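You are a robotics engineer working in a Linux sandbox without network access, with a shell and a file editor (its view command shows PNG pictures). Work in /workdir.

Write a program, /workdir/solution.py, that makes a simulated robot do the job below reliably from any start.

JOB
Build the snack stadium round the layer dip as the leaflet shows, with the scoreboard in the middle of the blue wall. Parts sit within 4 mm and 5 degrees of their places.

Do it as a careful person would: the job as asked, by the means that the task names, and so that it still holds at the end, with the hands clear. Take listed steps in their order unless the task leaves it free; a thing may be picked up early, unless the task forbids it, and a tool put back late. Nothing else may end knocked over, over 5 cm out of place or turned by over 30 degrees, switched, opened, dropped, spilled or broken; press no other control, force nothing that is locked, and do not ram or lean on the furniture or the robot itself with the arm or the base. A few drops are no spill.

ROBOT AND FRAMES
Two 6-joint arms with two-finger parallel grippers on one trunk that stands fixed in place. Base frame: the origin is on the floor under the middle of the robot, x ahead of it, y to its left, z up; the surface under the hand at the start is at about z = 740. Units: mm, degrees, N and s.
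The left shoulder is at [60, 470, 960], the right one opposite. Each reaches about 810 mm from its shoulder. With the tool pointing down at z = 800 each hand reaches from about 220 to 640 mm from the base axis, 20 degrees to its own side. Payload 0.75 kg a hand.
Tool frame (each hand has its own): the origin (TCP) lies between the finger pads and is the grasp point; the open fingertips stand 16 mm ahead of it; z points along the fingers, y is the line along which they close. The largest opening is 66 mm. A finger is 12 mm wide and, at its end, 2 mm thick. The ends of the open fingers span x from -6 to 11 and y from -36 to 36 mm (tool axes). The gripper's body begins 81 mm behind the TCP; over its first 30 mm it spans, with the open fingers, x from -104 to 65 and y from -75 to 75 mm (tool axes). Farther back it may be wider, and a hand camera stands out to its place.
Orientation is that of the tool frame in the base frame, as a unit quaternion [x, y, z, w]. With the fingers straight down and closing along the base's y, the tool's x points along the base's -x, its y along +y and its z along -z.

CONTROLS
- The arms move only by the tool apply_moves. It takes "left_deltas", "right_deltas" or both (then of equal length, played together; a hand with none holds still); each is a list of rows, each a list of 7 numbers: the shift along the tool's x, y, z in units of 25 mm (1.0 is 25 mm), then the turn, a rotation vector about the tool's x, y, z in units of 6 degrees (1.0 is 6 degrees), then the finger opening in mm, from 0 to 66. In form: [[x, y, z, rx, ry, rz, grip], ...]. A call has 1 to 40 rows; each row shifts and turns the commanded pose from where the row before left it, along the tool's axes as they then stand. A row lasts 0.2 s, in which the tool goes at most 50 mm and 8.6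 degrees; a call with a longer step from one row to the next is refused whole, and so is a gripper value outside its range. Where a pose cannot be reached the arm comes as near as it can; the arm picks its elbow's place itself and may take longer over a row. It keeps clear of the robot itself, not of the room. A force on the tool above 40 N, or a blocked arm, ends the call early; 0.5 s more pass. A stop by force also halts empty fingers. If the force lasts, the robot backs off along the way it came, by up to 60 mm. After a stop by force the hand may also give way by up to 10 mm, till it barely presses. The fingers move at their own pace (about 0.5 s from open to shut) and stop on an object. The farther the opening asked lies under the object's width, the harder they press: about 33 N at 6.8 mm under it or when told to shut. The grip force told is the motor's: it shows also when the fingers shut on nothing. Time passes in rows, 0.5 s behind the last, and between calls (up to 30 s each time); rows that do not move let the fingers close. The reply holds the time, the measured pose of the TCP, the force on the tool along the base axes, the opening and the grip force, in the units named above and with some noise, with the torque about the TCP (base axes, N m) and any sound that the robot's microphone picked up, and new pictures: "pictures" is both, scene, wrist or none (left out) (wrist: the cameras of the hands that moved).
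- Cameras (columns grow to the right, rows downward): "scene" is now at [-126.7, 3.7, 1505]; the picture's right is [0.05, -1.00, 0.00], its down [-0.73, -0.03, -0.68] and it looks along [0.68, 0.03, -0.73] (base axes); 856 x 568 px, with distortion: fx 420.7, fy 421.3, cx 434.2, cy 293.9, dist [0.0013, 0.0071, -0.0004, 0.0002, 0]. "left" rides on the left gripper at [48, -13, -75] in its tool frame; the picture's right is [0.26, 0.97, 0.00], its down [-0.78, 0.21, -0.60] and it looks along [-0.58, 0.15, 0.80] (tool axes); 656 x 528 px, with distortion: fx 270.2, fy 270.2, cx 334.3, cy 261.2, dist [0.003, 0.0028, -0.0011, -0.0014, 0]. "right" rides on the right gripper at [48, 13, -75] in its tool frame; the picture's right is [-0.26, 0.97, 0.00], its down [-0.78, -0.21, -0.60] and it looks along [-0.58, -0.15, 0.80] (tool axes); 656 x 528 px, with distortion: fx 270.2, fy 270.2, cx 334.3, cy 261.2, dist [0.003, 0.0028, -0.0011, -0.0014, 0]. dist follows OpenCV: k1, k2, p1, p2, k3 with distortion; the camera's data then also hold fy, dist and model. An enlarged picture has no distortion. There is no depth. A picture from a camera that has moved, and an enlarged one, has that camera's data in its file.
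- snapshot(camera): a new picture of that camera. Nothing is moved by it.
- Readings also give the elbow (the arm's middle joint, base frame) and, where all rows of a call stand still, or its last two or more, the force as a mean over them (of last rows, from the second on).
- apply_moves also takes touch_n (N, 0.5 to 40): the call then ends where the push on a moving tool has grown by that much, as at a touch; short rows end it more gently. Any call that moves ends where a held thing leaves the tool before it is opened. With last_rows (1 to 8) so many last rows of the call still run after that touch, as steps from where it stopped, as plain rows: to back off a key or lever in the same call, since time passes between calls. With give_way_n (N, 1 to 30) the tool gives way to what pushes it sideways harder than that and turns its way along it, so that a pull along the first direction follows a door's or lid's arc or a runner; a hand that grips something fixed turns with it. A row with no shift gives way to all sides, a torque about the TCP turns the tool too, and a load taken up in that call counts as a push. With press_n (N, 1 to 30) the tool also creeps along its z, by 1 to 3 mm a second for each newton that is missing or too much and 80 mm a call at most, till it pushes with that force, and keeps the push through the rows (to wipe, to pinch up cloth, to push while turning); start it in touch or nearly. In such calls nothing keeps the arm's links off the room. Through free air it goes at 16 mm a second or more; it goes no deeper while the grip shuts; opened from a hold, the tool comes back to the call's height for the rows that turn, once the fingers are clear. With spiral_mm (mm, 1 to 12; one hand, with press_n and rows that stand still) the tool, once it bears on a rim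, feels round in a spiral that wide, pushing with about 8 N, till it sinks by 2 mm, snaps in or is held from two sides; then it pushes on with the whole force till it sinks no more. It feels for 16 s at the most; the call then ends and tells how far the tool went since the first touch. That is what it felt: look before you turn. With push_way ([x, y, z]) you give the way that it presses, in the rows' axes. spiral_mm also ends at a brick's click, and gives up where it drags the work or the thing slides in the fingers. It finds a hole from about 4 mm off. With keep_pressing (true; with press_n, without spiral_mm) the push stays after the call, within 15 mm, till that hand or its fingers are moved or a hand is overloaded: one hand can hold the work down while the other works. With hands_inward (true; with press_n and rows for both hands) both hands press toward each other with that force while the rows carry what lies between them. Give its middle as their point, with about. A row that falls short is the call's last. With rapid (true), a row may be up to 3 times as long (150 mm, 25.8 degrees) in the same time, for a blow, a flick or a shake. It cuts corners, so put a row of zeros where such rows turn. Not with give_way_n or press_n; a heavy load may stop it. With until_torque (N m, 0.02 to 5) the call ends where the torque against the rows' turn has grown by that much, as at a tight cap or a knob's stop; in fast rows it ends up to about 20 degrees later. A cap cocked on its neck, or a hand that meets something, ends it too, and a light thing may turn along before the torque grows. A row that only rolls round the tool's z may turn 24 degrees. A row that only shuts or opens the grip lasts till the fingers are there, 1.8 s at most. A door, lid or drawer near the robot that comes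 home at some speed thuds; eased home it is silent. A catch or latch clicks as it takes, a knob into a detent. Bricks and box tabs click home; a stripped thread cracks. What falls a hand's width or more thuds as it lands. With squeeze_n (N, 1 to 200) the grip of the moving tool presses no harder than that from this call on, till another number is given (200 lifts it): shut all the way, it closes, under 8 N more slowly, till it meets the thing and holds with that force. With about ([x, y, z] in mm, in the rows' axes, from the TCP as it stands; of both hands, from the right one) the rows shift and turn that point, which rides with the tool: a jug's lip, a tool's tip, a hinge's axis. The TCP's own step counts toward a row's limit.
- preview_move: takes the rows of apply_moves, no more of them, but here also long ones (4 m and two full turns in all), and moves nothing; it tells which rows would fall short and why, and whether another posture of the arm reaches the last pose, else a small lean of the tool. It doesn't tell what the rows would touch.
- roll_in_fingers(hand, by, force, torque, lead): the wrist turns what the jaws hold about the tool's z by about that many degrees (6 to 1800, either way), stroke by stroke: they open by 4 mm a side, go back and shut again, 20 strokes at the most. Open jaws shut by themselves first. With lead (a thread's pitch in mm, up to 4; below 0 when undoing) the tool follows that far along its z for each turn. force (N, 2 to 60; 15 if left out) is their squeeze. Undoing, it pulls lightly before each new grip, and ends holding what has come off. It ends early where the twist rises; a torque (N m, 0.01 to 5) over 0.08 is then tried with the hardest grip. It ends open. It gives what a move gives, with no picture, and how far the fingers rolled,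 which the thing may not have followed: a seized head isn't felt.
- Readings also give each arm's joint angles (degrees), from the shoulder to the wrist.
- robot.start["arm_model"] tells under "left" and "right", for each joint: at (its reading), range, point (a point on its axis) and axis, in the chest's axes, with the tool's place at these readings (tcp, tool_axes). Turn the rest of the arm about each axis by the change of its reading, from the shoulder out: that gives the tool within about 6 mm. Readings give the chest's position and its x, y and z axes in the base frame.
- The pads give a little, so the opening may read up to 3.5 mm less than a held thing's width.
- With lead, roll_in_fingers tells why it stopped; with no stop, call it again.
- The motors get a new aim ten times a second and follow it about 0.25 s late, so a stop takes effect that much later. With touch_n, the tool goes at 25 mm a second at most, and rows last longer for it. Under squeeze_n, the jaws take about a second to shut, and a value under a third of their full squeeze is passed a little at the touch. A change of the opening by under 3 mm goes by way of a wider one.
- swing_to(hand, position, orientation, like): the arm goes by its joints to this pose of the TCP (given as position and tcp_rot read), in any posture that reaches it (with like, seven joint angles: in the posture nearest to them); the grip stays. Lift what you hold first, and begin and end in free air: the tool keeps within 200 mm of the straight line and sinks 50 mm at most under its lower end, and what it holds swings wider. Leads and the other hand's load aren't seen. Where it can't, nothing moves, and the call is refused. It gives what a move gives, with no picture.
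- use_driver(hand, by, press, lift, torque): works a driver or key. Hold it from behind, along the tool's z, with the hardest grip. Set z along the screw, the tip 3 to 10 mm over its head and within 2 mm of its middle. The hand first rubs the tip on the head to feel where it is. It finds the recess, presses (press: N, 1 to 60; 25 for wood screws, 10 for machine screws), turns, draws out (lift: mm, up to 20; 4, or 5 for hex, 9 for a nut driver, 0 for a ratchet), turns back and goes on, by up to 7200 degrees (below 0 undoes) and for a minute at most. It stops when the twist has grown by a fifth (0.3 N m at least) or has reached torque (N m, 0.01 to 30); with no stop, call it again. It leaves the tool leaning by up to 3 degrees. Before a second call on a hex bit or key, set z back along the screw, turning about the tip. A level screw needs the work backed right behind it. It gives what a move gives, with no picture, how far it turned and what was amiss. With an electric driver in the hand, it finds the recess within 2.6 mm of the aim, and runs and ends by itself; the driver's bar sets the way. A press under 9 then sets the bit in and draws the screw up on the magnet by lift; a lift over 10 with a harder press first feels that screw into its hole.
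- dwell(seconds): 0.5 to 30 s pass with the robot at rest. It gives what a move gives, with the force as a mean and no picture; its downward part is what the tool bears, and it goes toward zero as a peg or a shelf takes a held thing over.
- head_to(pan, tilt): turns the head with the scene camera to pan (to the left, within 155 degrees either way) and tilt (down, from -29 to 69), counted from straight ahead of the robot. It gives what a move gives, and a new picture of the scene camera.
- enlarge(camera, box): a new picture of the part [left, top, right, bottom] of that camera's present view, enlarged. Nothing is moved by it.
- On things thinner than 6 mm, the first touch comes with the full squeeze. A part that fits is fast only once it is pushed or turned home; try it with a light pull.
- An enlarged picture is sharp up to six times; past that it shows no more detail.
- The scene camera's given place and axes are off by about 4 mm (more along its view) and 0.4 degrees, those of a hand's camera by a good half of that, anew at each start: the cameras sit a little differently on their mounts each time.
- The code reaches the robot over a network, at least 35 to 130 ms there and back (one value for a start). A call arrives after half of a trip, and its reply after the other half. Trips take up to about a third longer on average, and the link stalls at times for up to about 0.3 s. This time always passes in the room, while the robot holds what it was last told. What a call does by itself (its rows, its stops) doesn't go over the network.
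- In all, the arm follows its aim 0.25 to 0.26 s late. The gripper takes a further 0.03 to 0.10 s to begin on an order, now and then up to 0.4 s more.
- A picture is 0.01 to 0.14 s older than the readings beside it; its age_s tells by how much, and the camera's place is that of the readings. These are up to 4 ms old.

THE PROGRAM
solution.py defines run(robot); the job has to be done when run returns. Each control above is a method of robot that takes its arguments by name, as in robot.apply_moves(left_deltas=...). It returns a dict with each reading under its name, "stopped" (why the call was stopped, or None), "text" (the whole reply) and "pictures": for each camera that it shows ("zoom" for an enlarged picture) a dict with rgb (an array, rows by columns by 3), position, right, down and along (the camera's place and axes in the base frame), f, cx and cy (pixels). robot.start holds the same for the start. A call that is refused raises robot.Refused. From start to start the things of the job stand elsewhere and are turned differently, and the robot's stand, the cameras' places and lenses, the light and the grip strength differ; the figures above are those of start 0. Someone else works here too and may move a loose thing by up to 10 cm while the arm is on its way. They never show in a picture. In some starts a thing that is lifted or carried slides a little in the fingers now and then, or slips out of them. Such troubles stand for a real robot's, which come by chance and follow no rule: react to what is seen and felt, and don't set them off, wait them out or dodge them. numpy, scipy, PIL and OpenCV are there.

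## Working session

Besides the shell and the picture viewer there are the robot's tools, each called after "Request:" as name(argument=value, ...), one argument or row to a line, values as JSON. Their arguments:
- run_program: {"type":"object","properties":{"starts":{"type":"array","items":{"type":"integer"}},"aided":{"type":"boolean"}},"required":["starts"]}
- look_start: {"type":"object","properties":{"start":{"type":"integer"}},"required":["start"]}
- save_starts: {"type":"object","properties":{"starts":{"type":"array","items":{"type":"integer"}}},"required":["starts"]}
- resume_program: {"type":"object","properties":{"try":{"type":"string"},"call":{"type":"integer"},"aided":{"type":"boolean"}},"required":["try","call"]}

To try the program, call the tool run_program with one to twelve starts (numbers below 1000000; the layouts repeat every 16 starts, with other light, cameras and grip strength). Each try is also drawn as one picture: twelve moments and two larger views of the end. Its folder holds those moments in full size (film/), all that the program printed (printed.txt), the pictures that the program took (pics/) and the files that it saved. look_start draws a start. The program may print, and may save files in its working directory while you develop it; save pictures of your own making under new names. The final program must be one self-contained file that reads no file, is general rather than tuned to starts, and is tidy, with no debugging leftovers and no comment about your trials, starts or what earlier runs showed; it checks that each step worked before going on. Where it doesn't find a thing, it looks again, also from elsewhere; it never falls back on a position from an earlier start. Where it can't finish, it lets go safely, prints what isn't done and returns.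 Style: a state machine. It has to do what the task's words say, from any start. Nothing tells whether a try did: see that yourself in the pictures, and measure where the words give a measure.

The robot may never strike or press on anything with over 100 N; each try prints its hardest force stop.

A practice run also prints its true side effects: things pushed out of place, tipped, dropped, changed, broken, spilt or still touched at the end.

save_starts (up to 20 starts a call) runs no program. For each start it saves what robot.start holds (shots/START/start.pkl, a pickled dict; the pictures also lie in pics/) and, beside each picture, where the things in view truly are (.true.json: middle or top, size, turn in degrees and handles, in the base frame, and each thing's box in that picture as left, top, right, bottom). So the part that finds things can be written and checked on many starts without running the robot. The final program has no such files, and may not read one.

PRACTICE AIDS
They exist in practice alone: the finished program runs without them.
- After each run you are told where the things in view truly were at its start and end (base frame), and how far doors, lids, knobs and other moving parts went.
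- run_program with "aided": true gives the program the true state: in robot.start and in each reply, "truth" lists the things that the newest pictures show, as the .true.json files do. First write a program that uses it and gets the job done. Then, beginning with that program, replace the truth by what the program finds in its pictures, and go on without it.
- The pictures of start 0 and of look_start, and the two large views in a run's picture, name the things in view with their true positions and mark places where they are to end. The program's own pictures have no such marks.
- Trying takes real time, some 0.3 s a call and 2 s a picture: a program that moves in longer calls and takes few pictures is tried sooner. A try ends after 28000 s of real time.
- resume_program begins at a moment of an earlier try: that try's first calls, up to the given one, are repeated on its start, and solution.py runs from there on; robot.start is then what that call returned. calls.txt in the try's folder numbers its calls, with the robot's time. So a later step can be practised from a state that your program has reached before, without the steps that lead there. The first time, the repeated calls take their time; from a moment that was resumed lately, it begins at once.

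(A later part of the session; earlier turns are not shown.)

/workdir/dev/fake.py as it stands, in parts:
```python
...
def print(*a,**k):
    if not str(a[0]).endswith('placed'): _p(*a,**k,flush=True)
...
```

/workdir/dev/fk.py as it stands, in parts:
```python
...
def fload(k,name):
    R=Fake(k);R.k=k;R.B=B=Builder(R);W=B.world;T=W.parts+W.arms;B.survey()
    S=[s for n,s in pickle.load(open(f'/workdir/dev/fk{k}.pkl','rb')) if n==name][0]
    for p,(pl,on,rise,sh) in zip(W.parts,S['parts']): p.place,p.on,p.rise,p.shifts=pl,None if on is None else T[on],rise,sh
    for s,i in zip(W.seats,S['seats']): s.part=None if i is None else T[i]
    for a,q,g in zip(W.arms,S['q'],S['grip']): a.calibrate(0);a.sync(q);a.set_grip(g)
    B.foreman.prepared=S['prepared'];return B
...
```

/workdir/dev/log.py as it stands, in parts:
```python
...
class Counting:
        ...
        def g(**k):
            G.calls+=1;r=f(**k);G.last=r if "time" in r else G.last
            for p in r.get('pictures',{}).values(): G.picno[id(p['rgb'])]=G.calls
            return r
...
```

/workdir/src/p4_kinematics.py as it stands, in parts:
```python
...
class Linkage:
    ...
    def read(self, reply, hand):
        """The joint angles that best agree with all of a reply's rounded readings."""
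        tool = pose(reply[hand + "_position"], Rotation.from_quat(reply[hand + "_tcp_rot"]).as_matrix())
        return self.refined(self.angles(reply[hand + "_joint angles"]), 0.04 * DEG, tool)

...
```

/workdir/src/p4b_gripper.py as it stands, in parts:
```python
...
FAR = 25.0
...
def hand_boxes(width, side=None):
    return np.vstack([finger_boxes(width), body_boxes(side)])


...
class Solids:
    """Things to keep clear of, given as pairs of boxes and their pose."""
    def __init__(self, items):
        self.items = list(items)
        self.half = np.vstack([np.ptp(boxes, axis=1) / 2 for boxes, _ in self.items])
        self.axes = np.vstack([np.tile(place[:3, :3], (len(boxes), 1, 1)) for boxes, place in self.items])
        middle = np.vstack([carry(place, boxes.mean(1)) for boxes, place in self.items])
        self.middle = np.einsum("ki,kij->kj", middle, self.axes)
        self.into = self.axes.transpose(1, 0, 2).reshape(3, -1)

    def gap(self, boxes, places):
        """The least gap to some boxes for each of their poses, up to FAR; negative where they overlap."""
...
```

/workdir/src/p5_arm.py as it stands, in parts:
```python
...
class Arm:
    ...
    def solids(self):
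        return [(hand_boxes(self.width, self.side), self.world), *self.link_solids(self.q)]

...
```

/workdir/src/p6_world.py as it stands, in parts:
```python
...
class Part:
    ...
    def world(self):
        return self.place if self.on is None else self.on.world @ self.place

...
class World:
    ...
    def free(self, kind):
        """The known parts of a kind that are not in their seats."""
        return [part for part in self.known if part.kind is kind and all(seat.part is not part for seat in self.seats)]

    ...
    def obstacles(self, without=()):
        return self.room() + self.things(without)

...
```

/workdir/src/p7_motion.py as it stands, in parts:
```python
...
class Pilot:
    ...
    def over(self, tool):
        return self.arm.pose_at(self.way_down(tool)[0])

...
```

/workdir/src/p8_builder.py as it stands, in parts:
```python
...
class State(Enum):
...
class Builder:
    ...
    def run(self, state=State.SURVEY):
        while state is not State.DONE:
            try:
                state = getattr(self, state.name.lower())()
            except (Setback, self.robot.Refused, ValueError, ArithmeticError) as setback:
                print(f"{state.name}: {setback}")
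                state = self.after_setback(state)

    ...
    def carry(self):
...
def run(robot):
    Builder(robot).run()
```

Request:
run_program(
  starts=[16,17,18,19,21,22,23,24,25,26,27,28],
)

```text
start 16: the program did not end by itself; ended at 145 s after 54 calls; force stops 0; side effects: stadium post1 is still touched; picture: runs/021_start16/film.png
truly, at the start (base frame, mm): stadium base middle [480.0, -55.0, 750.0], turned -90.0 degrees; layer dip dish middle [341.0, -340.0, 770.0], turned -92.0 degrees; red snack tray middle [465.0, -425.0, 761.0], turned -87.0 degrees; blue snack tray middle [537.0, -375.0, 761.0], turned -90.0 degrees; white snack tray middle [621.0, -324.0, 761.0], turned -99.0 degrees; black snack tray middle [613.0, -458.0, 761.0], turned -72.0 degrees; red stadium wall middle [437.0, 408.0, 778.0], turned 10.0 degrees; blue stadium wall middle [443.0, 373.0, 778.0], turned 10.0 degrees; white stadium wall middle [449.0, 337.0, 778.0], turned 10.0 degrees; white stadium wall middle [455.0, 302.0, 778.0], turned 10.0 degrees; corner post middle [298.0, -31.0, 782.0], turned 171.0 degrees; corner post middle [767.0, 245.0, 782.0], turned 46.0 degrees; corner post middle [697.0, 204.0, 782.0], turned 99.0 degrees; corner post middle [316.0, 243.0, 782.0], turned 163.0 degrees; goal post middle [320.0, 177.0, 808.0], turned -88.0 degrees; orange pennant middle [487.0, 162.0, 792.0], turned -87.0 degrees
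truly, at the end (base frame, mm): stadium base middle [480.0, -55.0, 750.0], turned -90.0 degrees; layer dip dish middle [341.0, -340.0, 770.0], turned -92.0 degrees; red snack tray middle [465.0, -425.0, 761.0], turned -87.0 degrees; blue snack tray middle [537.0, -375.0, 761.0], turned -90.0 degrees; white snack tray middle [621.0, -324.0, 761.0], turned -99.0 degrees; black snack tray middle [613.0, -458.0, 761.0], turned -72.0 degrees; red stadium wall middle [437.0, 408.0, 778.0], turned 10.0 degrees; blue stadium wall middle [443.0, 373.0, 778.0], turned 10.0 degrees; white stadium wall middle [449.0, 337.0, 778.0], turned 10.0 degrees; white stadium wall middle [455.0, 302.0, 778.0], turned 10.0 degrees; corner post middle [298.0, -31.0, 782.0], turned 171.0 degrees; corner post middle [767.0, 244.0, 817.0], turned 54.0 degrees; corner post middle [697.0, 204.0, 782.0], turned 99.0 degrees; corner post middle [316.0, 243.0, 782.0], turned 163.0 degrees; goal post middle [320.0, 177.0, 808.0], turned -88.0 degrees; orange pennant middle [487.0, 162.0, 792.0], turned -87.0 degrees

start 17: the program did not end by itself; ended at 1116 s after 750 calls; force stops 0; side effects: stadium post2 is still touched; picture: runs/021_start17/film.png
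truly, at the start (base frame, mm): stadium base middle [480.0, 45.0, 750.0], turned -90.0 degrees; layer dip dish middle [337.0, -281.0, 770.0], turned -84.0 degrees; red snack tray middle [446.0, -263.0, 761.0], turned -90.0 degrees; blue snack tray middle [530.0, -280.0, 761.0], turned -88.0 degrees; white snack tray middle [613.0, -233.0, 761.0], turned -93.0 degrees; black snack tray middle [610.0, -357.0, 761.0], turned -95.0 degrees; red stadium wall middle [458.0, 535.0, 778.0], turned -10.0 degrees; blue stadium wall middle [452.0, 499.0, 778.0], turned -10.0 degrees; white stadium wall middle [445.0, 464.0, 778.0], turned -10.0 degrees; white stadium wall middle [439.0, 429.0, 778.0], turned -10.0 degrees; corner post middle [640.0, 429.0, 782.0], turned -179.0 degrees; corner post middle [445.0, 347.0, 782.0], turned -82.0 degrees; corner post middle [661.0, 142.0, 782.0], turned 45.0 degrees; corner post middle [733.0, 180.0, 782.0], turned 33.0 degrees; goal post middle [378.0, 279.0, 808.0], turned -90.0 degrees; orange pennant middle [545.0, 257.0, 792.0], turned -90.0 degrees
truly, at the end (base frame, mm): stadium base middle [463.0, 49.0, 750.0], turned -90.0 degrees; layer dip dish middle [463.0, 50.0, 779.0], turned -90.0 degrees; red snack tray middle [378.0, 50.0, 770.0], turned -90.0 degrees; blue snack tray middle [546.0, 50.0, 770.0], turned -90.0 degrees; white snack tray middle [464.0, 175.0, 770.0], turned 0.0 degrees; black snack tray middle [464.0, -79.0, 770.0], turned -180.0 degrees; red stadium wall middle [458.0, 535.0, 778.0], turned -10.0 degrees; blue stadium wall middle [452.0, 499.0, 778.0], turned -10.0 degrees; white stadium wall middle [445.0, 464.0, 778.0], turned -10.0 degrees; white stadium wall middle [439.0, 429.0, 778.0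], turned -10.0 degrees; corner post middle [583.0, 213.0, 791.0], turned 90.0 degrees; corner post middle [342.0, 212.0, 791.0], turned 1.0 degrees; corner post middle [658.0, 143.0, 815.0], turned 67.0 degrees; corner post middle [583.0, -114.0, 791.0], turned -180.0 degrees; goal post middle [463.0, 139.0, 812.0], turned -90.0 degrees; orange pennant middle [546.0, 257.0, 792.0], turned -90.0 degrees
[675 L133] GRASP: the fingers do not get round the corner post
[699 L135] GRASP: the fingers do not get round the corner post
[723 L137] GRASP: the fingers do not get round the corner post

start 18: the program ran to its end; ended at 2653 s after 1402 calls; force stops 0; side effects: none; picture: runs/021_start18/film.png
truly, at the start (base frame, mm): stadium base middle [484.0, -67.0, 750.0], turned -88.0 degrees; layer dip dish middle [344.0, -410.0, 770.0], turned 90.0 degrees; red snack tray middle [463.0, -395.0, 761.0], turned -95.0 degrees; blue snack tray middle [552.0, -374.0, 761.0], turned -92.0 degrees; white snack tray middle [619.0, -333.0, 761.0], turned -92.0 degrees; black snack tray middle [628.0, -453.0, 761.0], turned -87.0 degrees; red stadium wall middle [495.0, 443.0, 778.0], turned -12.0 degrees; blue stadium wall middle [488.0, 408.0, 778.0], turned -12.0 degrees; white stadium wall middle [481.0, 373.0, 778.0], turned -12.0 degrees; white stadium wall middle [473.0, 338.0, 778.0], turned -12.0 degrees; corner post middle [297.0, 171.0, 782.0], turned -7.0 degrees; corner post middle [658.0, 158.0, 782.0], turned 89.0 degrees; corner post middle [609.0, 262.0, 782.0], turned -139.0 degrees; corner post middle [325.0, 284.0, 782.0], turned 52.0 degrees; goal post middle [365.0, 198.0, 808.0], turned -91.0 degrees; orange pennant middle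 [530.0, 172.0, 792.0], turned -91.0 degrees
truly, at the end (base frame, mm): stadium base middle [451.0, -79.0, 750.0], turned -92.0 degrees; layer dip dish middle [452.0, -78.0, 779.0], turned -92.0 degrees; red snack tray middle [368.0, -75.0, 770.0], turned 87.0 degrees; blue snack tray middle [535.0, -83.0, 770.0], turned -93.0 degrees; white snack tray middle [457.0, 48.0, 770.0], turned 177.0 degrees; black snack tray middle [447.0, -206.0, 770.0], turned -2.0 degrees; red stadium wall middle [332.0, -73.0, 793.0], turned -92.0 degrees; blue stadium wall middle [571.0, -86.0, 793.0], turned 87.0 degrees; white stadium wall middle [443.0, -242.0, 793.0], turned -3.0 degrees; white stadium wall middle [457.0, 84.0, 793.0], turned -2.0 degrees; corner post middle [564.0, -248.0, 791.0], turned -2.0 degrees; corner post middle [578.0, 78.0, 791.0], turned 87.0 degrees; corner post middle [338.0, 89.0, 791.0], turned 87.0 degrees; corner post middle [324.0, -237.0, 791.0], turned 88.0 degrees; goal post middle [456.0, 10.0, 812.0], turned -92.0 degrees; orange pennant middle [565.0, -225.0, 854.0], turned 88.0 degrees
[121 L19] GRASP: the dip dish does not show where it should be
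[491 L96] RELEASE: the goal post does not sit in its place
[1128 L231] RELEASE: the white wall does not sit in its place
[1331 L275] GRASP: the fingers do not get round the pennant
seats 18 calls 1402 real 5568

start 19: the program ran to its end; ended at 2028 s after 1015 calls; force stops 0; side effects: none; picture: runs/021_start19/film.png
truly, at the start (base frame, mm): stadium base middle [480.0, -22.0, 750.0], turned -91.0 degrees; layer dip dish middle [341.0, -371.0, 770.0], turned -82.0 degrees; red snack tray middle [458.0, -330.0, 761.0], turned -97.0 degrees; blue snack tray middle [535.0, -371.0, 761.0], turned -89.0 degrees; white snack tray middle [616.0, -275.0, 761.0], turned -90.0 degrees; black snack tray middle [603.0, -406.0, 761.0], turned -91.0 degrees; red stadium wall middle [499.0, 468.0, 778.0], turned -3.0 degrees; blue stadium wall middle [497.0, 432.0, 778.0], turned -3.0 degrees; white stadium wall middle [495.0, 396.0, 778.0], turned -3.0 degrees; white stadium wall middle [493.0, 360.0, 778.0], turned -3.0 degrees; corner post middle [292.0, 87.0, 782.0], turned -38.0 degrees; corner post middle [315.0, 246.0, 782.0], turned -7.0 degrees; corner post middle [695.0, 210.0, 782.0], turned -41.0 degrees; corner post middle [341.0, 517.0, 782.0], turned 139.0 degrees; goal post middle [396.0, 226.0, 808.0], turned -88.0 degrees; orange pennant middle [563.0, 210.0, 792.0], turned -88.0 degrees
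truly, at the end (base frame, mm): stadium base middle [463.0, -27.0, 750.0], turned -93.0 degrees; layer dip dish middle [463.0, -28.0, 779.0], turned -93.0 degrees; red snack tray middle [380.0, -22.0, 770.0], turned -93.0 degrees; blue snack tray middle [547.0, -31.0, 770.0], turned 87.0 degrees; white snack tray middle [471.0, 98.0, 770.0], turned -3.0 degrees; black snack tray middle [456.0, -154.0, 770.0], turned -3.0 degrees; red stadium wall middle [343.0, -20.0, 793.0], turned -93.0 degrees; blue stadium wall middle [583.0, -34.0, 793.0], turned 87.0 degrees; white stadium wall middle [453.0, -191.0, 793.0], turned -3.0 degrees; white stadium wall middle [472.0, 135.0, 793.0], turned -3.0 degrees; corner post middle [574.0, -197.0, 791.0], turned -93.0 degrees; corner post middle [592.0, 129.0, 791.0], turned -93.0 degrees; corner post middle [334.0, -184.0, 791.0], turned -93.0 degrees; corner post middle [352.0, 142.0, 791.0], turned -94.0 degrees; goal post middle [468.0, 62.0, 812.0], turned -94.0 degrees; orange pennant middle [575.0, -174.0, 854.0], turned 88.0 degrees
[1015 L228] The stadium is built.
seats 18 calls 1015 real 4507

start 21: the program did not end by itself; ended at 1457 s after 689 calls; force stops 0; side effects: stadium post3 is still touched; picture: runs/021_start21/film.png
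truly, at the start (base frame, mm): stadium base middle [480.0, -55.0, 750.0], turned -90.0 degrees; layer dip dish middle [357.0, -399.0, 770.0], turned -75.0 degrees; red snack tray middle [458.0, -375.0, 761.0], turned -90.0 degrees; blue snack tray middle [525.0, -398.0, 761.0], turned -89.0 degrees; white snack tray middle [604.0, -325.0, 761.0], turned -87.0 degrees; black snack tray middle [616.0, -455.0, 761.0], turned -100.0 degrees; red stadium wall middle [443.0, 391.0, 778.0], turned -8.0 degrees; blue stadium wall middle [438.0, 356.0, 778.0], turned -8.0 degrees; white stadium wall middle [433.0, 320.0, 778.0], turned -8.0 degrees; white stadium wall middle [428.0, 284.0, 778.0], turned -8.0 degrees; corner post middle [397.0, 460.0, 782.0], turned -115.0 degrees; corner post middle [561.0, 503.0, 782.0], turned -91.0 degrees; corner post middle [301.0, 36.0, 782.0], turned -65.0 degrees; corner post middle [622.0, 190.0, 782.0], turned 39.0 degrees; goal post middle [320.0, 177.0, 808.0], turned -86.0 degrees; orange pennant middle [487.0, 165.0, 792.0], turned -86.0 degrees
truly, at the end (base frame, mm): stadium base middle [457.0, -54.0, 750.0], turned -93.0 degrees; layer dip dish middle [458.0, -55.0, 779.0], turned 87.0 degrees; red snack tray middle [374.0, -49.0, 770.0], turned -93.0 degrees; blue snack tray middle [541.0, -60.0, 770.0], turned -93.0 degrees; white snack tray middle [465.0, 72.0, 770.0], turned -4.0 degrees; black snack tray middle [452.0, -181.0, 770.0], turned -3.0 degrees; red stadium wall middle [443.0, 391.0, 778.0], turned -8.0 degrees; blue stadium wall middle [438.0, 356.0, 778.0], turned -8.0 degrees; white stadium wall middle [433.0, 320.0, 778.0], turned -8.0 degrees; white stadium wall middle [428.0, 284.0, 778.0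], turned -8.0 degrees; corner post middle [346.0, 114.0, 791.0], turned 178.0 degrees; corner post middle [586.0, 102.0, 791.0], turned 177.0 degrees; corner post middle [569.0, -223.0, 791.0], turned 87.0 degrees; corner post middle [625.0, 189.0, 820.0], turned 39.0 degrees; goal post middle [462.0, 35.0, 812.0], turned -95.0 degrees; orange pennant middle [487.0, 166.0, 792.0], turned -86.0 degrees
[333 L73] APPROACH: the corner post has been moved

start 22: the program ran to its end; ended at 253 s after 108 calls; force stops 0; side effects: none; picture: runs/021_start22/film.png
truly, at the start (base frame, mm): stadium base middle [445.0, 32.0, 750.0], turned -88.0 degrees; layer dip dish middle [348.0, -341.0, 770.0], turned 84.0 degrees; red snack tray middle [464.0, -325.0, 761.0], turned -91.0 degrees; blue snack tray middle [532.0, -323.0, 761.0], turned -91.0 degrees; white snack tray middle [616.0, -225.0, 761.0], turned -90.0 degrees; black snack tray middle [613.0, -374.0, 761.0], turned -87.0 degrees; red stadium wall middle [521.0, 508.0, 778.0], turned -10.0 degrees; blue stadium wall middle [515.0, 473.0, 778.0], turned -10.0 degrees; white stadium wall middle [508.0, 437.0, 778.0], turned -10.0 degrees; white stadium wall middle [502.0, 402.0, 778.0], turned -10.0 degrees; corner post middle [310.0, 347.0, 782.0], turned 79.0 degrees; corner post middle [351.0, 408.0, 782.0], turned 27.0 degrees; corner post middle [674.0, 131.0, 782.0], turned 6.0 degrees; corner post middle [383.0, 599.0, 782.0], turned -148.0 degrees; goal post middle [386.0, 291.0, 808.0], turned -92.0 degrees; orange pennant middle [551.0, 263.0, 792.0], turned -92.0 degrees
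truly, at the end (base frame, mm): stadium base middle [445.0, 32.0, 750.0], turned -88.0 degrees; layer dip dish middle [446.0, 33.0, 779.0], turned -88.0 degrees; red snack tray middle [464.0, -325.0, 761.0], turned -91.0 degrees; blue snack tray middle [532.0, -323.0, 761.0], turned -91.0 degrees; white snack tray middle [616.0, -225.0, 761.0], turned -90.0 degrees; black snack tray middle [613.0, -374.0, 761.0], turned -87.0 degrees; red stadium wall middle [521.0, 508.0, 778.0], turned -10.0 degrees; blue stadium wall middle [515.0, 473.0, 778.0], turned -10.0 degrees; white stadium wall middle [508.0, 437.0, 778.0], turned -10.0 degrees; white stadium wall middle [502.0, 402.0, 778.0], turned -10.0 degrees; corner post middle [310.0, 347.0, 782.0], turned 79.0 degrees; corner post middle [351.0, 408.0, 782.0], turned 27.0 degrees; corner post middle [674.0, 131.0, 782.0], turned 6.0 degrees; corner post middle [383.0, 599.0, 782.0], turned -148.0 degrees; goal post middle [386.0, 291.0, 808.0], turned -92.0 degrees; orange pennant middle [551.0, 263.0, 792.0], turned -92.0 degrees
[74 L11] CHOOSE: no blue tray can be brought to its place
[84 L11] CHOOSE: no blue tray can be brought to its place
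[90 L11] CHOOSE: no blue tray can be brought to its place
[96 L11] CHOOSE: no blue tray can be brought to its place
[102 L11] CHOOSE: no blue tray can be brought to its place
[108 L11] CHOOSE: no blue tray can be brought to its place
seats 1 calls 108 real 1417

start 23: the program ran to its end; ended at 2317 s after 1148 calls; force stops 0; side effects: none; picture: runs/021_start23/film.png
truly, at the start (base frame, mm): stadium base middle [430.0, -5.0, 750.0], turned -90.0 degrees; layer dip dish middle [320.0, -306.0, 770.0], turned -89.0 degrees; red snack tray middle [423.0, -359.0, 761.0], turned -90.0 degrees; blue snack tray middle [495.0, -314.0, 761.0], turned -88.0 degrees; white snack tray middle [569.0, -284.0, 761.0], turned -96.0 degrees; black snack tray middle [570.0, -415.0, 761.0], turned -90.0 degrees; red stadium wall middle [436.0, 446.0, 778.0], turned 1.0 degrees; blue stadium wall middle [436.0, 410.0, 778.0], turned 1.0 degrees; white stadium wall middle [437.0, 374.0, 778.0], turned 1.0 degrees; white stadium wall middle [438.0, 338.0, 778.0], turned 1.0 degrees; corner post middle [286.0, 269.0, 782.0], turned -94.0 degrees; corner post middle [415.0, 535.0, 782.0], turned 174.0 degrees; corner post middle [728.0, 247.0, 782.0], turned -171.0 degrees; corner post middle [563.0, 291.0, 782.0], turned -97.0 degrees; goal post middle [386.0, 210.0, 808.0], turned -82.0 degrees; orange pennant middle [554.0, 211.0, 792.0], turned -82.0 degrees
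truly, at the end (base frame, mm): stadium base middle [430.0, -5.0, 750.0], turned -90.0 degrees; layer dip dish middle [431.0, -6.0, 779.0], turned 90.0 degrees; red snack tray middle [347.0, -5.0, 770.0], turned -90.0 degrees; blue snack tray middle [515.0, -6.0, 770.0], turned -90.0 degrees; white snack tray middle [432.0, 121.0, 770.0], turned 0.0 degrees; black snack tray middle [431.0, -132.0, 770.0], turned 0.0 degrees; red stadium wall middle [311.0, -6.0, 793.0], turned -90.0 degrees; blue stadium wall middle [551.0, -7.0, 793.0], turned 90.0 degrees; white stadium wall middle [430.0, -169.0, 793.0], turned 0.0 degrees; white stadium wall middle [430.0, 157.0, 793.0], turned 0.0 degrees; corner post middle [551.0, 157.0, 791.0], turned 90.0 degrees; corner post middle [310.0, 158.0, 791.0], turned 90.0 degrees; corner post middle [551.0, -169.0, 791.0], turned -90.0 degrees; corner post middle [310.0, -169.0, 791.0], turned -90.0 degrees; goal post middle [430.0, 84.0, 812.0], turned -91.0 degrees; orange pennant middle [551.0, -146.0, 854.0], turned 91.0 degrees
[956 L199] RELEASE: the scoreboard does not sit in its place
[1148 L233] The stadium is built.
seats 18 calls 1148 real 4910

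start 24: the program ran to its end; ended at 2652 s after 1415 calls; force stops 0; side effects: none; picture: runs/021_start24/film.png
truly, at the start (base frame, mm): stadium base middle [480.0, -55.0, 750.0], turned -90.0 degrees; layer dip dish middle [346.0, -386.0, 770.0], turned -84.0 degrees; red snack tray middle [460.0, -367.0, 761.0], turned -98.0 degrees; blue snack tray middle [539.0, -386.0, 761.0], turned -88.0 degrees; white snack tray middle [616.0, -328.0, 761.0], turned -91.0 degrees; black snack tray middle [615.0, -475.0, 761.0], turned -83.0 degrees; red stadium wall middle [461.0, 396.0, 778.0], turned 4.0 degrees; blue stadium wall middle [464.0, 360.0, 778.0], turned 4.0 degrees; white stadium wall middle [466.0, 324.0, 778.0], turned 4.0 degrees; white stadium wall middle [468.0, 288.0, 778.0], turned 4.0 degrees; corner post middle [290.0, 2.0, 782.0], turned 7.0 degrees; corner post middle [466.0, 496.0, 782.0], turned -132.0 degrees; corner post middle [657.0, 138.0, 782.0], turned -16.0 degrees; corner post middle [528.0, 491.0, 782.0], turned -1.0 degrees; goal post middle [357.0, 227.0, 808.0], turned -98.0 degrees; orange pennant middle [519.0, 182.0, 792.0], turned -98.0 degrees
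truly, at the end (base frame, mm): stadium base middle [480.0, -56.0, 750.0], turned -90.0 degrees; layer dip dish middle [480.0, -56.0, 779.0], turned 90.0 degrees; red snack tray middle [397.0, -55.0, 770.0], turned 90.0 degrees; blue snack tray middle [564.0, -56.0, 770.0], turned -90.0 degrees; white snack tray middle [481.0, 71.0, 770.0], turned 0.0 degrees; black snack tray middle [481.0, -183.0, 770.0], turned 0.0 degrees; red stadium wall middle [360.0, -57.0, 793.0], turned -90.0 degrees; blue stadium wall middle [600.0, -56.0, 793.0], turned 90.0 degrees; white stadium wall middle [479.0, 108.0, 793.0], turned 0.0 degrees; white stadium wall middle [479.0, -219.0, 793.0], turned 0.0 degrees; corner post middle [600.0, 108.0, 791.0], turned 0.0 degrees; corner post middle [360.0, 107.0, 791.0], turned 90.0 degrees; corner post middle [600.0, -219.0, 791.0], turned 90.0 degrees; corner post middle [360.0, -219.0, 791.0], turned -180.0 degrees; goal post middle [481.0, 34.0, 812.0], turned -90.0 degrees; orange pennant middle [516.0, 181.0, 792.0], turned -97.0 degrees
[116 L20] LIFT: the right arm stopped: stopped in row 8 (right hand): the held thing left the tool; the commanded pose is now the measured one
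[552 L109] BACK_OFF: the goal post does not go into its place
seats 17 calls 1415 real 5671

start 25: the program ran to its end; ended at 2651 s after 1351 calls; force stops 0; side effects: stadium pennant1 is still touched; stadium pennant1 does not stay where it was left; picture: runs/021_start25/film.png
truly, at the start (base frame, mm): stadium base middle [499.0, -63.0, 750.0], turned -92.0 degrees; layer dip dish middle [357.0, -345.0, 770.0], turned -89.0 degrees; red snack tray middle [460.0, -431.0, 761.0], turned -91.0 degrees; blue snack tray middle [532.0, -390.0, 761.0], turned -88.0 degrees; white snack tray middle [602.0, -333.0, 761.0], turned -90.0 degrees; black snack tray middle [618.0, -451.0, 761.0], turned -89.0 degrees; red stadium wall middle [501.0, 402.0, 778.0], turned -3.0 degrees; blue stadium wall middle [499.0, 366.0, 778.0], turned -3.0 degrees; white stadium wall middle [498.0, 330.0, 778.0], turned -3.0 degrees; white stadium wall middle [496.0, 294.0, 778.0], turned -3.0 degrees; corner post middle [296.0, -32.0, 782.0], turned 88.0 degrees; corner post middle [310.0, 58.0, 782.0], turned 99.0 degrees; corner post middle [528.0, 497.0, 782.0], turned -16.0 degrees; corner post middle [327.0, 270.0, 782.0], turned -80.0 degrees; goal post middle [324.0, 188.0, 808.0], turned -91.0 degrees; orange pennant middle [490.0, 161.0, 792.0], turned -91.0 degrees
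truly, at the end (base frame, mm): stadium base middle [482.0, -67.0, 750.0], turned -92.0 degrees; layer dip dish middle [482.0, -68.0, 779.0], turned 88.0 degrees; red snack tray middle [399.0, -63.0, 770.0], turned -92.0 degrees; blue snack tray middle [566.0, -70.0, 770.0], turned -92.0 degrees; white snack tray middle [487.0, 59.0, 770.0], turned -2.0 degrees; black snack tray middle [478.0, -194.0, 770.0], turned -2.0 degrees; red stadium wall middle [362.0, -62.0, 793.0], turned -92.0 degrees; blue stadium wall middle [602.0, -72.0, 793.0], turned 88.0 degrees; white stadium wall middle [487.0, 96.0, 793.0], turned -2.0 degrees; white stadium wall middle [475.0, -231.0, 793.0], turned 178.0 degrees; corner post middle [596.0, -235.0, 791.0], turned 88.0 degrees; corner post middle [608.0, 91.0, 791.0], turned -92.0 degrees; corner post middle [368.0, 100.0, 791.0], turned -92.0 degrees; corner post middle [355.0, -226.0, 791.0], turned 178.0 degrees; goal post middle [485.0, 22.0, 812.0], turned -92.0 degrees; orange pennant middle [488.0, 160.0, 792.0], turned -92.0 degrees
[62 L7] GRASP: the dip dish does not show where it should be
[76 L8] APPROACH: the dip dish does not show where it should be
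[1108 L218] RELEASE: the white wall does not sit in its place
seats 16 calls 1351 real 5407

start 26: the program ran to its end; ended at 2509 s after 1301 calls; force stops 0; side effects: none; picture: runs/021_start26/film.png
truly, at the start (base frame, mm): stadium base middle [490.0, -69.0, 750.0], turned -90.0 degrees; layer dip dish middle [342.0, -410.0, 770.0], turned 87.0 degrees; red snack tray middle [443.0, -398.0, 761.0], turned -87.0 degrees; blue snack tray middle [517.0, -410.0, 761.0], turned -88.0 degrees; white snack tray middle [603.0, -324.0, 761.0], turned -94.0 degrees; black snack tray middle [620.0, -454.0, 761.0], turned -92.0 degrees; red stadium wall middle [566.0, 397.0, 778.0], turned -10.0 degrees; blue stadium wall middle [559.0, 361.0, 778.0], turned -10.0 degrees; white stadium wall middle [553.0, 326.0, 778.0], turned -10.0 degrees; white stadium wall middle [546.0, 291.0, 778.0], turned -10.0 degrees; corner post middle [310.0, 80.0, 782.0], turned -157.0 degrees; corner post middle [375.0, 243.0, 782.0], turned 62.0 degrees; corner post middle [319.0, 254.0, 782.0], turned 128.0 degrees; corner post middle [681.0, -41.0, 782.0], turned 59.0 degrees; goal post middle [375.0, 186.0, 808.0], turned -92.0 degrees; orange pennant middle [540.0, 159.0, 792.0], turned -92.0 degrees
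truly, at the end (base frame, mm): stadium base middle [456.0, -74.0, 750.0], turned -91.0 degrees; layer dip dish middle [457.0, -74.0, 779.0], turned 89.0 degrees; red snack tray middle [373.0, -72.0, 770.0], turned -91.0 degrees; blue snack tray middle [540.0, -75.0, 770.0], turned 89.0 degrees; white snack tray middle [458.0, 54.0, 770.0], turned 179.0 degrees; black snack tray middle [456.0, -200.0, 770.0], turned 179.0 degrees; red stadium wall middle [336.0, -73.0, 793.0], turned -91.0 degrees; blue stadium wall middle [575.0, -76.0, 793.0], turned 90.0 degrees; white stadium wall middle [456.0, 90.0, 793.0], turned 0.0 degrees; white stadium wall middle [453.0, -237.0, 793.0], turned 179.0 degrees; corner post middle [334.0, -235.0, 791.0], turned 89.0 degrees; corner post middle [337.0, 90.0, 791.0], turned 179.0 degrees; corner post middle [578.0, 88.0, 791.0], turned 88.0 degrees; corner post middle [575.0, -238.0, 791.0], turned 0.0 degrees; goal post middle [457.0, 16.0, 812.0], turned -91.0 degrees; orange pennant middle [540.0, 158.0, 792.0], turned -92.0 degrees
[605 L124] BACK_OFF: the goal post does not go into its place
[861 L169] GRASP: the fingers do not get round the corner post
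[885 L171] GRASP: the fingers do not get round the corner post
[1301 L263] RELEASE: the scoreboard does not sit in its place
seats 15 calls 1301 real 5449

start 27: the program ran to its end; ended at 2703 s after 1384 calls; force stops 4, the hardest at 40 N; side effects: none; picture: runs/021_start27/film.png
truly, at the start (base frame, mm): stadium base middle [480.0, -55.0, 750.0], turned -90.0 degrees; layer dip dish middle [326.0, -375.0, 770.0], turned -90.0 degrees; red snack tray middle [446.0, -355.0, 761.0], turned -109.0 degrees; blue snack tray middle [537.0, -375.0, 761.0], turned -90.0 degrees; white snack tray middle [619.0, -330.0, 761.0], turned -87.0 degrees; black snack tray middle [624.0, -463.0, 761.0], turned -90.0 degrees; red stadium wall middle [505.0, 412.0, 778.0], turned -8.0 degrees; blue stadium wall middle [500.0, 376.0, 778.0], turned -8.0 degrees; white stadium wall middle [494.0, 341.0, 778.0], turned -8.0 degrees; white stadium wall middle [489.0, 305.0, 778.0], turned -8.0 degrees; corner post middle [340.0, 289.0, 782.0], turned 102.0 degrees; corner post middle [419.0, 478.0, 782.0], turned 137.0 degrees; corner post middle [620.0, 250.0, 782.0], turned -3.0 degrees; corner post middle [683.0, 58.0, 782.0], turned -76.0 degrees; goal post middle [370.0, 179.0, 808.0], turned -90.0 degrees; orange pennant middle [536.0, 156.0, 792.0], turned -90.0 degrees
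truly, at the end (base frame, mm): stadium base middle [483.0, -53.0, 750.0], turned -89.0 degrees; layer dip dish middle [482.0, -54.0, 779.0], turned 91.0 degrees; red snack tray middle [398.0, -53.0, 770.0], turned -89.0 degrees; blue snack tray middle [567.0, -51.0, 770.0], turned -89.0 degrees; white snack tray middle [481.0, 73.0, 770.0], turned 1.0 degrees; black snack tray middle [485.0, -179.0, 770.0], turned 1.0 degrees; red stadium wall middle [361.0, -54.0, 793.0], turned -89.0 degrees; blue stadium wall middle [602.0, -53.0, 793.0], turned 91.0 degrees; white stadium wall middle [494.0, 343.0, 778.0], turned -9.0 degrees; white stadium wall middle [489.0, 308.0, 778.0], turned -9.0 degrees; corner post middle [605.0, -214.0, 791.0], turned 1.0 degrees; corner post middle [359.0, 108.0, 791.0], turned -179.0 degrees; corner post middle [365.0, -217.0, 791.0], turned -89.0 degrees; goal post middle [481.0, 37.0, 812.0], turned -90.0 degrees; orange pennant middle [537.0, 156.0, 792.0], turned -90.0 degrees; goal post middle [484.0, -143.0, 812.0], turned 91.0 degrees
[869 L164] ALIGN: the left arm stopped: stopped in row 4 (left hand): the force on the tool passed its limit at 40 N (the readings are from after the stop); the commanded pose is now the measured one
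[890 L166] ALIGN: the left arm stopped: stopped in row 4 (left hand): the force on the tool passed its limit at 40 N (the readings are from after the stop); the commanded pose is now the measured one
[911 L168] ALIGN: the left arm stopped: stopped in row 4 (left hand): the force on the tool passed its limit at 40 N (the readings are from after the stop); the commanded pose is now the measured one
[932 L170] ALIGN: the left arm stopped: stopped in row 5 (left hand): the force on the tool passed its limit at 40 N (the readings are from after the stop); the commanded pose is now the measured one
seats 13 calls 1384 real 5493

start 28: the program ran to its end; ended at 2065 s after 1379 calls; force stops 0; side effects: none; picture: runs/021_start28/film.png
truly, at the start (base frame, mm): stadium base middle [493.0, -59.0, 750.0], turned -89.0 degrees; layer dip dish middle [351.0, -372.0, 770.0], turned -95.0 degrees; red snack tray middle [466.0, -395.0, 761.0], turned -85.0 degrees; blue snack tray middle [537.0, -375.0, 761.0], turned -90.0 degrees; white snack tray middle [614.0, -331.0, 761.0], turned -103.0 degrees; black snack tray middle [627.0, -473.0, 761.0], turned -85.0 degrees; red stadium wall middle [450.0, 424.0, 778.0], turned 0.0 degrees; blue stadium wall middle [450.0, 388.0, 778.0], turned 0.0 degrees; white stadium wall middle [450.0, 352.0, 778.0], turned 0.0 degrees; white stadium wall middle [450.0, 316.0, 778.0], turned 0.0 degrees; corner post middle [411.0, 254.0, 782.0], turned -127.0 degrees; corner post middle [627.0, 234.0, 782.0], turned 9.0 degrees; corner post middle [288.0, 145.0, 782.0], turned 155.0 degrees; corner post middle [416.0, 530.0, 782.0], turned 99.0 degrees; goal post middle [391.0, 181.0, 808.0], turned -90.0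 degrees; orange pennant middle [557.0, 158.0, 792.0], turned -90.0 degrees
truly, at the end (base frame, mm): stadium base middle [477.0, -59.0, 750.0], turned -92.0 degrees; layer dip dish middle [477.0, -59.0, 779.0], turned -92.0 degrees; red snack tray middle [393.0, -55.0, 770.0], turned -92.0 degrees; blue snack tray middle [561.0, -62.0, 770.0], turned 88.0 degrees; white snack tray middle [483.0, 67.0, 770.0], turned -2.0 degrees; black snack tray middle [472.0, -186.0, 770.0], turned -2.0 degrees; red stadium wall middle [357.0, -55.0, 793.0], turned -92.0 degrees; blue stadium wall middle [597.0, -64.0, 793.0], turned 88.0 degrees; white stadium wall middle [482.0, 103.0, 793.0], turned -2.0 degrees; white stadium wall middle [470.0, -221.0, 793.0], turned -2.0 degrees; corner post middle [363.0, 108.0, 791.0], turned 178.0 degrees; corner post middle [351.0, -218.0, 791.0], turned -1.0 degrees; corner post middle [591.0, -226.0, 791.0], turned 87.0 degrees; corner post middle [603.0, 99.0, 791.0], turned -2.0 degrees; goal post middle [480.0, 30.0, 812.0], turned -92.0 degrees; orange pennant middle [591.0, -203.0, 854.0], turned 89.0 degrees
[51 L4] DRAG: the left arm stopped: stopped in row 13 (left hand): the held thing left the tool; the commanded pose is now the measured one
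[1379 L284] The stadium is built.
seats 18 calls 1379 real 4660
```

```bash
cd /workdir/runs; for k in 16 17 21; do tail -n 3 021_start$k/printed.txt | cut -c1-300; tail -n 3 021_start$k/log.txt | cut -c1-200; tail -n 1 021_start$k/calls.txt | cut -c1-200; done; grep -h "==\|: " ../dev/o1 ../dev/o2 | cut -c1-150 | sed 's/.*  \([A-Z_]*: \)/\1/'; ulimit -a | grep -i mem; free -g
```

```text
      l n9 miss [-0.3 -1.  -0.5 -0.1  0.  -0.2] F [2.6, -0.7, -8.5] 
    L5 x1 0.4s corner po 0.97x233/0.94x170 [ 1.6 -0.5  1.1 -1.8  1.2  1.6] | l[ 0.4 -0.1  0.3]w24.8c[-0.1 -0.  -0. ] 
  ROUTE call 54 t145 real 801
54 144.8 s enlarge
[675 L133] GRASP: the fingers do not get round the corner post
[699 L135] GRASP: the fingers do not get round the corner post
[723 L137] GRASP: the fingers do not get round the corner post
      l n8 miss [-2.   0.9 -3.1  0.2  0.5  0. ] F [6.0, -3.6, -7.3] 
    L140 x1 0.1s corner po 0.92x260/0.84x260 [-1.8  1.4  0.4 -0.6 -2.6  0.6] | l[ 0.8 -0.1 -0.3]w24.9c[-0.  0. -0.] 
  ROUTE call 750 t1116 real 3004
750 1116.5 s enlarge
[333 L73] APPROACH: the corner post has been moved
      l n8 miss [ 1.5 -1.6  2.2 -0.2 -0.2 -0.1] F [0.2, -0.9, -7.3] 
    L140 x1 0.2s corner po 0.92x260/0.91x195 [ 0.2 -0.6 -0.1  0.3  0.3  0. ] | l[ 0.8  0.2 -0.1]w25.2c[-0.  0. -0.] 
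  ROUTE call 689 t1456 real 3574
689 1456.5 s enlarge
== 0 seats 18 sim 973 calls 399 pics 435 cpu 792
== 1 seats 18 sim 916 calls 384 pics 418 cpu 612
== 3 seats 18 sim 955 calls 407 pics 438 cpu 353
max locked memory           (kbytes, -l) 8192
max memory size             (kbytes, -m) unlimited
virtual memory              (kbytes, -v) unlimited
               total        used        free      shared  buff/cache   available
Mem:               3           0           3           0           0           3
Swap:              0           0           0
```

```bash
cd /workdir; sed -n 60,90p src/p4b*.py; pgrep -fa fk.py; tail -n 2 dev/o1 | cut -c1-200; tail -n 2 dev/o2 | cut -c1-200; grep -h "cpu" runs/021_start19/log.txt | cut -c1-120
```

```text
    def gap(self, boxes, places):
        """The least gap to some boxes for each of their poses, up to FAR; negative where they overlap."""
        places = np.reshape(places, (-1, 4, 4))
        half = np.ptp(boxes, axis=1) / 2
        middles = boxes.mean(1) @ places[:, :3, :3].transpose(0, 2, 1) + places[:, None, :3, 3]
        offsets = (middles @ self.into).reshape(*middles.shape[:2], *self.middle.shape) - self.middle
        outside = np.maximum(np.abs(offsets) - self.half, 0)
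        reach = (np.linalg.norm(half, axis=1)[:, None] + FAR) ** 2
        which, mine, theirs = np.nonzero(np.einsum("mnkj,mnkj->mnk", outside, outside) < reach)
        t, a, b = offsets[which, mine, theirs], self.half[theirs], half[mine]
        turn = self.axes[theirs].transpose(0, 2, 1) @ places[which, :3, :3]
        size, one, two = np.abs(turn), [1, 2, 0], [2, 0, 1]
        their_faces = np.abs(t) - a - np.einsum("nij,nj->ni", size, b)
        my_faces = np.abs(np.einsum("ni,nij->nj", t, turn)) - b - np.einsum("ni,nij->nj", a, size)
        edges = (np.abs(t[:, two, None] * turn[:, one] - t[:, one, None] * turn[:, two])
                 - a[:, one, None] * size[:, two] - a[:, two, None] * size[:, one]
                 - b[:, None, one] * size[:, :, two] - b[:, None, two] * size[:, :, one])
        edges = np.where(size < 0.999, edges / np.sqrt(np.maximum(1 - size ** 2, 1e-6)), -np.inf)
        result = np.full(len(places), FAR)
        np.minimum.at(result, which, np.hstack([their_faces, my_faces, edges.reshape(-1, 9)]).max(1))
        return result


   328 goal post[420.  85.]->right goal post [3s] r(0,25,82|h-90 t50 o16v)6.7  [0s] r(0,25,82|h-90 t50 o16v)4.0  
   356 corner post[339. 179.]->aside [30s] l(0,0,46|h-0 t-10 o16v)0.2  
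   432 corner post[530. 492.]->near left corner post [87s] l(0,0,46|h-0 t20 o16z)0.1  [1s] l(0,0,46|h-0 t20 o16v)0.0  
   466 corner post[328. 265.]->aside [154s] l(0,0,36|h-0 t-0 o16v)0.0  
ERRAND base[481.  -9.]->drag cpu35 r(60,-125,31|h180 t-0 o16v)0.7
ERRAND dip dish[ 346. -360.]->dip dish cpu5 r(-72,0,57|h-90 t-0 o16v)0.6
ERRAND blue tray[ 543. -359.]->blue tray cpu3 r(30,0,43|h180 t30 o16v)8.0
ERRAND red tray[ 464. -318.]->red tray cpu5 r(0,0,43|h-0 t-0 o16v)4.9
ERRAND white tray[ 621. -261.]->white tray cpu7 r(-30,0,33|h180 t-30 o16z)14.1
ERRAND black tray[ 611. -392.]->black tray cpu4 r(0,0,39|h-0 t10 o16z)2.5
ERRAND goal post[395. 238.]->left goal post cpu14 l(0,-25,82|h90 t20 o16z)3.4
ERRAND goal post[489. 244.]->right goal post cpu5 l(0,-25,82|h-90 t-0 o16v)15.6
ERRAND corner post[313. 257.]->far left corner post cpu5 l(0,0,46|h90 t20 o16z)0.6
ERRAND corner post[292.  97.]->far right corner post cpu6 r(0,0,46|h-0 t20 o16z)0.1
ERRAND corner post[334. 529.]->near left corner post cpu8 l(0,0,46|h-90 t30 o16z)0.3
ERRAND corner post[694. 226.]->near right corner post cpu3 l(0,0,74|h-90 t40 o16z)8.2
ERRAND blue wall[493. 446.]->blue wall cpu1 l(-20,0,50|h180 t-20 o10z)16.1
ERRAND red wall[493. 482.]->red wall cpu4 l(0,0,58|h180 t10 o16z)1.0
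ERRAND white wall[490. 374.]->left white wall cpu19 l(0,0,58|h180 t10 o16v)1.2
ERRAND white wall[491. 414.]->right white wall cpu8 l(-20,0,50|h180 t-30 o16v)12.8
ERRAND scoreboard[507. 314.]->aside cpu9 l(0,0,36|h-0 t-0 o16v)0.0
ERRAND scoreboard[356. 650.]->aside cpu10 l(0,0,36|h-0 t-0 o16v)0.0
ERRAND scoreboard[340. 649.]->scoreboard cpu5 l(14,0,36|h-0 t-10 o16z)13.3
ERRAND pennant[611. 251.]->left pennant cpu8 l(0,0,55|h-0 t50 o16z)1.1
ERRAND pennant[561. 248.]->right pennant cpu3 l(0,0,86|h-0 t-0 o16v)15.7
```

```bash
cd /workdir/dev; export OMP_NUM_THREADS=1; cp ../src/p4b_gripper.py /tmp/p4b_old.py; python3 - <<'EOF'
s=open('/workdir/src/p4b_gripper.py').read()
i=s.index('    def gap(self, boxes, places):')
s=s[:i]+'''    def gap(self, boxes, places):
        """The least gap to some boxes for each of their poses, up to FAR; negative where they overlap."""
        places = np.reshape(places, (-1, 4, 4)).astype(np.float32)
        batches = np.array_split(places, len(places) // 200 + 1)
        return np.concatenate([self.batch_gap(boxes.astype(np.float32), batch) for batch in batches]).astype(float)

    def offsets(self, points, chosen):
        """From the middles of the chosen solids to points, in each solid's axes; and the squared distances from the solids."""
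        into = self.axes[chosen].transpose(1, 0, 2).reshape(3, -1)
        offsets = (points.reshape(-1, 3) @ into).reshape(*points.shape[:-1], len(chosen), 3) - self.middle[chosen]
        outside = np.maximum(np.abs(offsets) - self.half[chosen], 0)
        return offsets, outside ** 2 @ np.ones(3, np.float32)

    def batch_gap(self, boxes, places):
        """Separating axes, for the pairs of boxes that cheaper tests leave over."""
        half, result = np.ptp(boxes, axis=1) / 2, np.full(len(places), FAR, np.float32)
        middles = boxes.mean(1) @ places[:, :3, :3].transpose(0, 2, 1) + places[:, None, :3, 3]
        radii = np.linalg.norm(half, axis=1) + FAR
        reach = (np.linalg.norm(boxes.mean(1) - boxes.mean((0, 1)), axis=1) + radii).max()
        near = np.flatnonzero((self.offsets(middles.mean(1), np.arange(len(self.half)))[1] < reach ** 2).any(0))
        offsets, distances = self.offsets(middles, near)
        which, mine, theirs = np.nonzero(distances < radii[:, None] ** 2)
        turn = (self.axes[near].transpose(0, 2, 1) @ places[:, None, :3, :3])[which, theirs]
        t, a, b, size = offsets[which, mine, theirs], self.half[near][theirs], half[mine], np.abs(turn)
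        faces = np.maximum(np.abs(t) - a - np.einsum("nij,nj->ni", size, b),
                           np.abs(np.einsum("ni,nij->nj", t, turn)) - b - np.einsum("ni,nij->nj", a, size))
        faces = np.maximum(np.maximum(faces[:, 0], faces[:, 1]), faces[:, 2])
        np.minimum.at(result, which, faces + 8)
        which, t, a, b, turn, size, faces = (values[faces < result[which]] for values in (which, t, a, b, turn, size, faces))
        one, two = [1, 2, 0], [2, 0, 1]
        edges = (np.abs(t[:, two, None] * turn[:, one] - t[:, one, None] * turn[:, two])
                 - a[:, one, None] * size[:, two] - a[:, two, None] * size[:, one]
                 - b[:, None, one] * size[:, :, two] - b[:, None, two] * size[:, :, one])
        edges = np.where(size < 0.999, edges / np.sqrt(np.maximum(1 - size ** 2, 1e-6)), -np.inf)
        np.minimum.at(result, which, np.maximum(faces, edges.reshape(-1, 9).max(1)))
        return result


'''
old=s[s.index('        self.items = list(items)'):s.index('    def gap(self')]
s=s.replace(old,'''        items = list(items)
        self.half = np.vstack([np.ptp(boxes, axis=1) / 2 for boxes, _ in items]).astype(np.float32)
        self.axes = np.vstack([np.tile(place[:3, :3], (len(boxes), 1, 1)) for boxes, place in items]).astype(np.float32)
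        middle = np.vstack([carry(place, boxes.mean(1)) for boxes, place in items])
        self.middle = np.einsum("ki,kij->kj", middle, self.axes).astype(np.float32)

''')
open('/workdir/src/p4b_gripper.py','w').write(s)
EOF
grep -n "\.items\b" ../src/*.py | grep -v "items()" ; cat > t.py <<'EOF'
from fk import *
ns=dict(Solids.gap.__globals__);exec(open('/tmp/p4b_old.py').read(),ns);Old=ns['Solids']
B=fload(11,'right goal post');W=B.world;obs=W.obstacles()
for part in (W.free(W.kinds['pennant'])[0],W.free(W.kinds['blue wall'])[0],W.free(W.kinds['corner post'])[0]):
    tools=part.world@np.array([g.tool for g in part.kind.grasps]);hb=hand_boxes(20,1);o=W.obstacles([part])
    t=time.time();a=Old(o).gap(hb,tools);t1=time.time();b=Solids(o).gap(hb,tools);t2=time.time()
    print(len(tools),t1-t,t2-t1,np.abs(a-b).max(),(np.abs(a-b)>.1).mean(),np.abs(a-b)[a>0].max())
    t=time.time();[Old(o).gap(hb,x) for x in tools[:50]];t1=time.time();[Solids(o).gap(hb,x) for x in tools[:50]];print('single',t1-t,time.time()-t1)
print(Solids(o).gap(hb,tools[:0]),Solids(o[3:4]).gap(hb,np.eye(4)))
import cProfile,pstats
B=fload(11,'far right corner post')
def go():
    st=State.CHOOSE
    while st is not State.RELEASE: st=getattr(B,st.name.lower())()
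cProfile.run('go()','/tmp/prof');pstats.Stats('/tmp/prof').sort_stats('cumtime').print_stats(22)
EOF
python3 t.py | cut -c1-150 | grep -v '^$'
```

```text
154 0.017061471939086914 0.0056607723236083984 9.552727479800183e-05 0.0 9.552727479800183e-05
single 0.024203777313232422 0.026824235916137695
434 0.07647466659545898 0.007234096527099609 7.72765599137415e-05 0.0 7.72765599137415e-05
single 0.02232670783996582 0.025940895080566406
240 0.01739192008972168 0.00564122200012207 19.167520401078143 0.09583333333333334 19.167520401078143
single 0.022630929946899414 0.02577829360961914
[] [25.]
    10 corner post[626. 249.]->aside [3s] l(0,0,74|h-0 t20 o16z)0.5  [1s] l(0,0,74|h-0 t20 o16v)0.2 (array([280., 125.]), 0) 
    37 corner post[280. 125.]->far right corner post [3s] r(0,0,46|h90 t20 o16z)0.2  [0s] r(0,0,46|h90 t20 o16v)0.0  Wed Dec 23 07:21:02 2026    /tmp/
         2101791 function calls (2101273 primitive calls) in 7.284 seconds
   Ordered by: cumulative time
   List reduced from 452 to 22 due to restriction <22>
   ncalls  tottime  percall  cumtime  percall filename:lineno(function)
        1    0.000    0.000    7.284    7.284 {built-in method builtins.exec}
        1    0.000    0.000    7.284    7.284 <string>:1(<module>)
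        1    0.000    0.000    7.284    7.284 /workdir/dev/t.py:12(go)
       16    0.000    0.000    7.283    0.455 /workdir/dev/fake.py:62(new)
       81    0.055    0.001    5.787    0.071 /workdir/src/p7b_planner.py:52(rate_moves)
     5700    0.059    0.000    5.631    0.001 /workdir/src/p4b_gripper.py:59(gap)
     5758    1.863    0.000    5.433    0.001 /workdir/src/p4b_gripper.py:72(batch_gap)
        2    0.000    0.000    5.133    2.566 /workdir/src/p8_builder.py:233(choose)
        2    0.000    0.000    5.132    2.566 /workdir/src/p7c_foreman.py:45(next_errand)
      945    0.022    0.000    5.102    0.005 /workdir/src/p7b_planner.py:81(least_gap)
       15    0.005    0.000    4.150    0.277 /workdir/src/p7b_planner.py:96(rate_puts)
        7    0.002    0.000    4.063    0.580 /workdir/src/p7b_planner.py:88(__init__)
        2    0.000    0.000    3.517    1.759 /workdir/src/p7c_foreman.py:58(planners)
    11516    1.699    0.000    1.772    0.000 /workdir/src/p4b_gripper.py:65(offsets)
        2    0.000    0.000    0.974    0.487 /workdir/src/p8_builder.py:317(route)
        2    0.000    0.000    0.924    0.462 /workdir/src/p7c_foreman.py:76(delivery)
        6    0.001    0.000    0.924    0.154 /workdir/src/p7b_planner.py:108(take)
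        1    0.009    0.009    0.882    0.882 /workdir/src/p7c_foreman.py:191(spare_move)
        1    0.000    0.000    0.691    0.691 /workdir/src/p7c_foreman.py:144(fetching)
        3    0.001    0.000    0.688    0.229 /workdir/src/p7c_foreman.py:163(grip)
```

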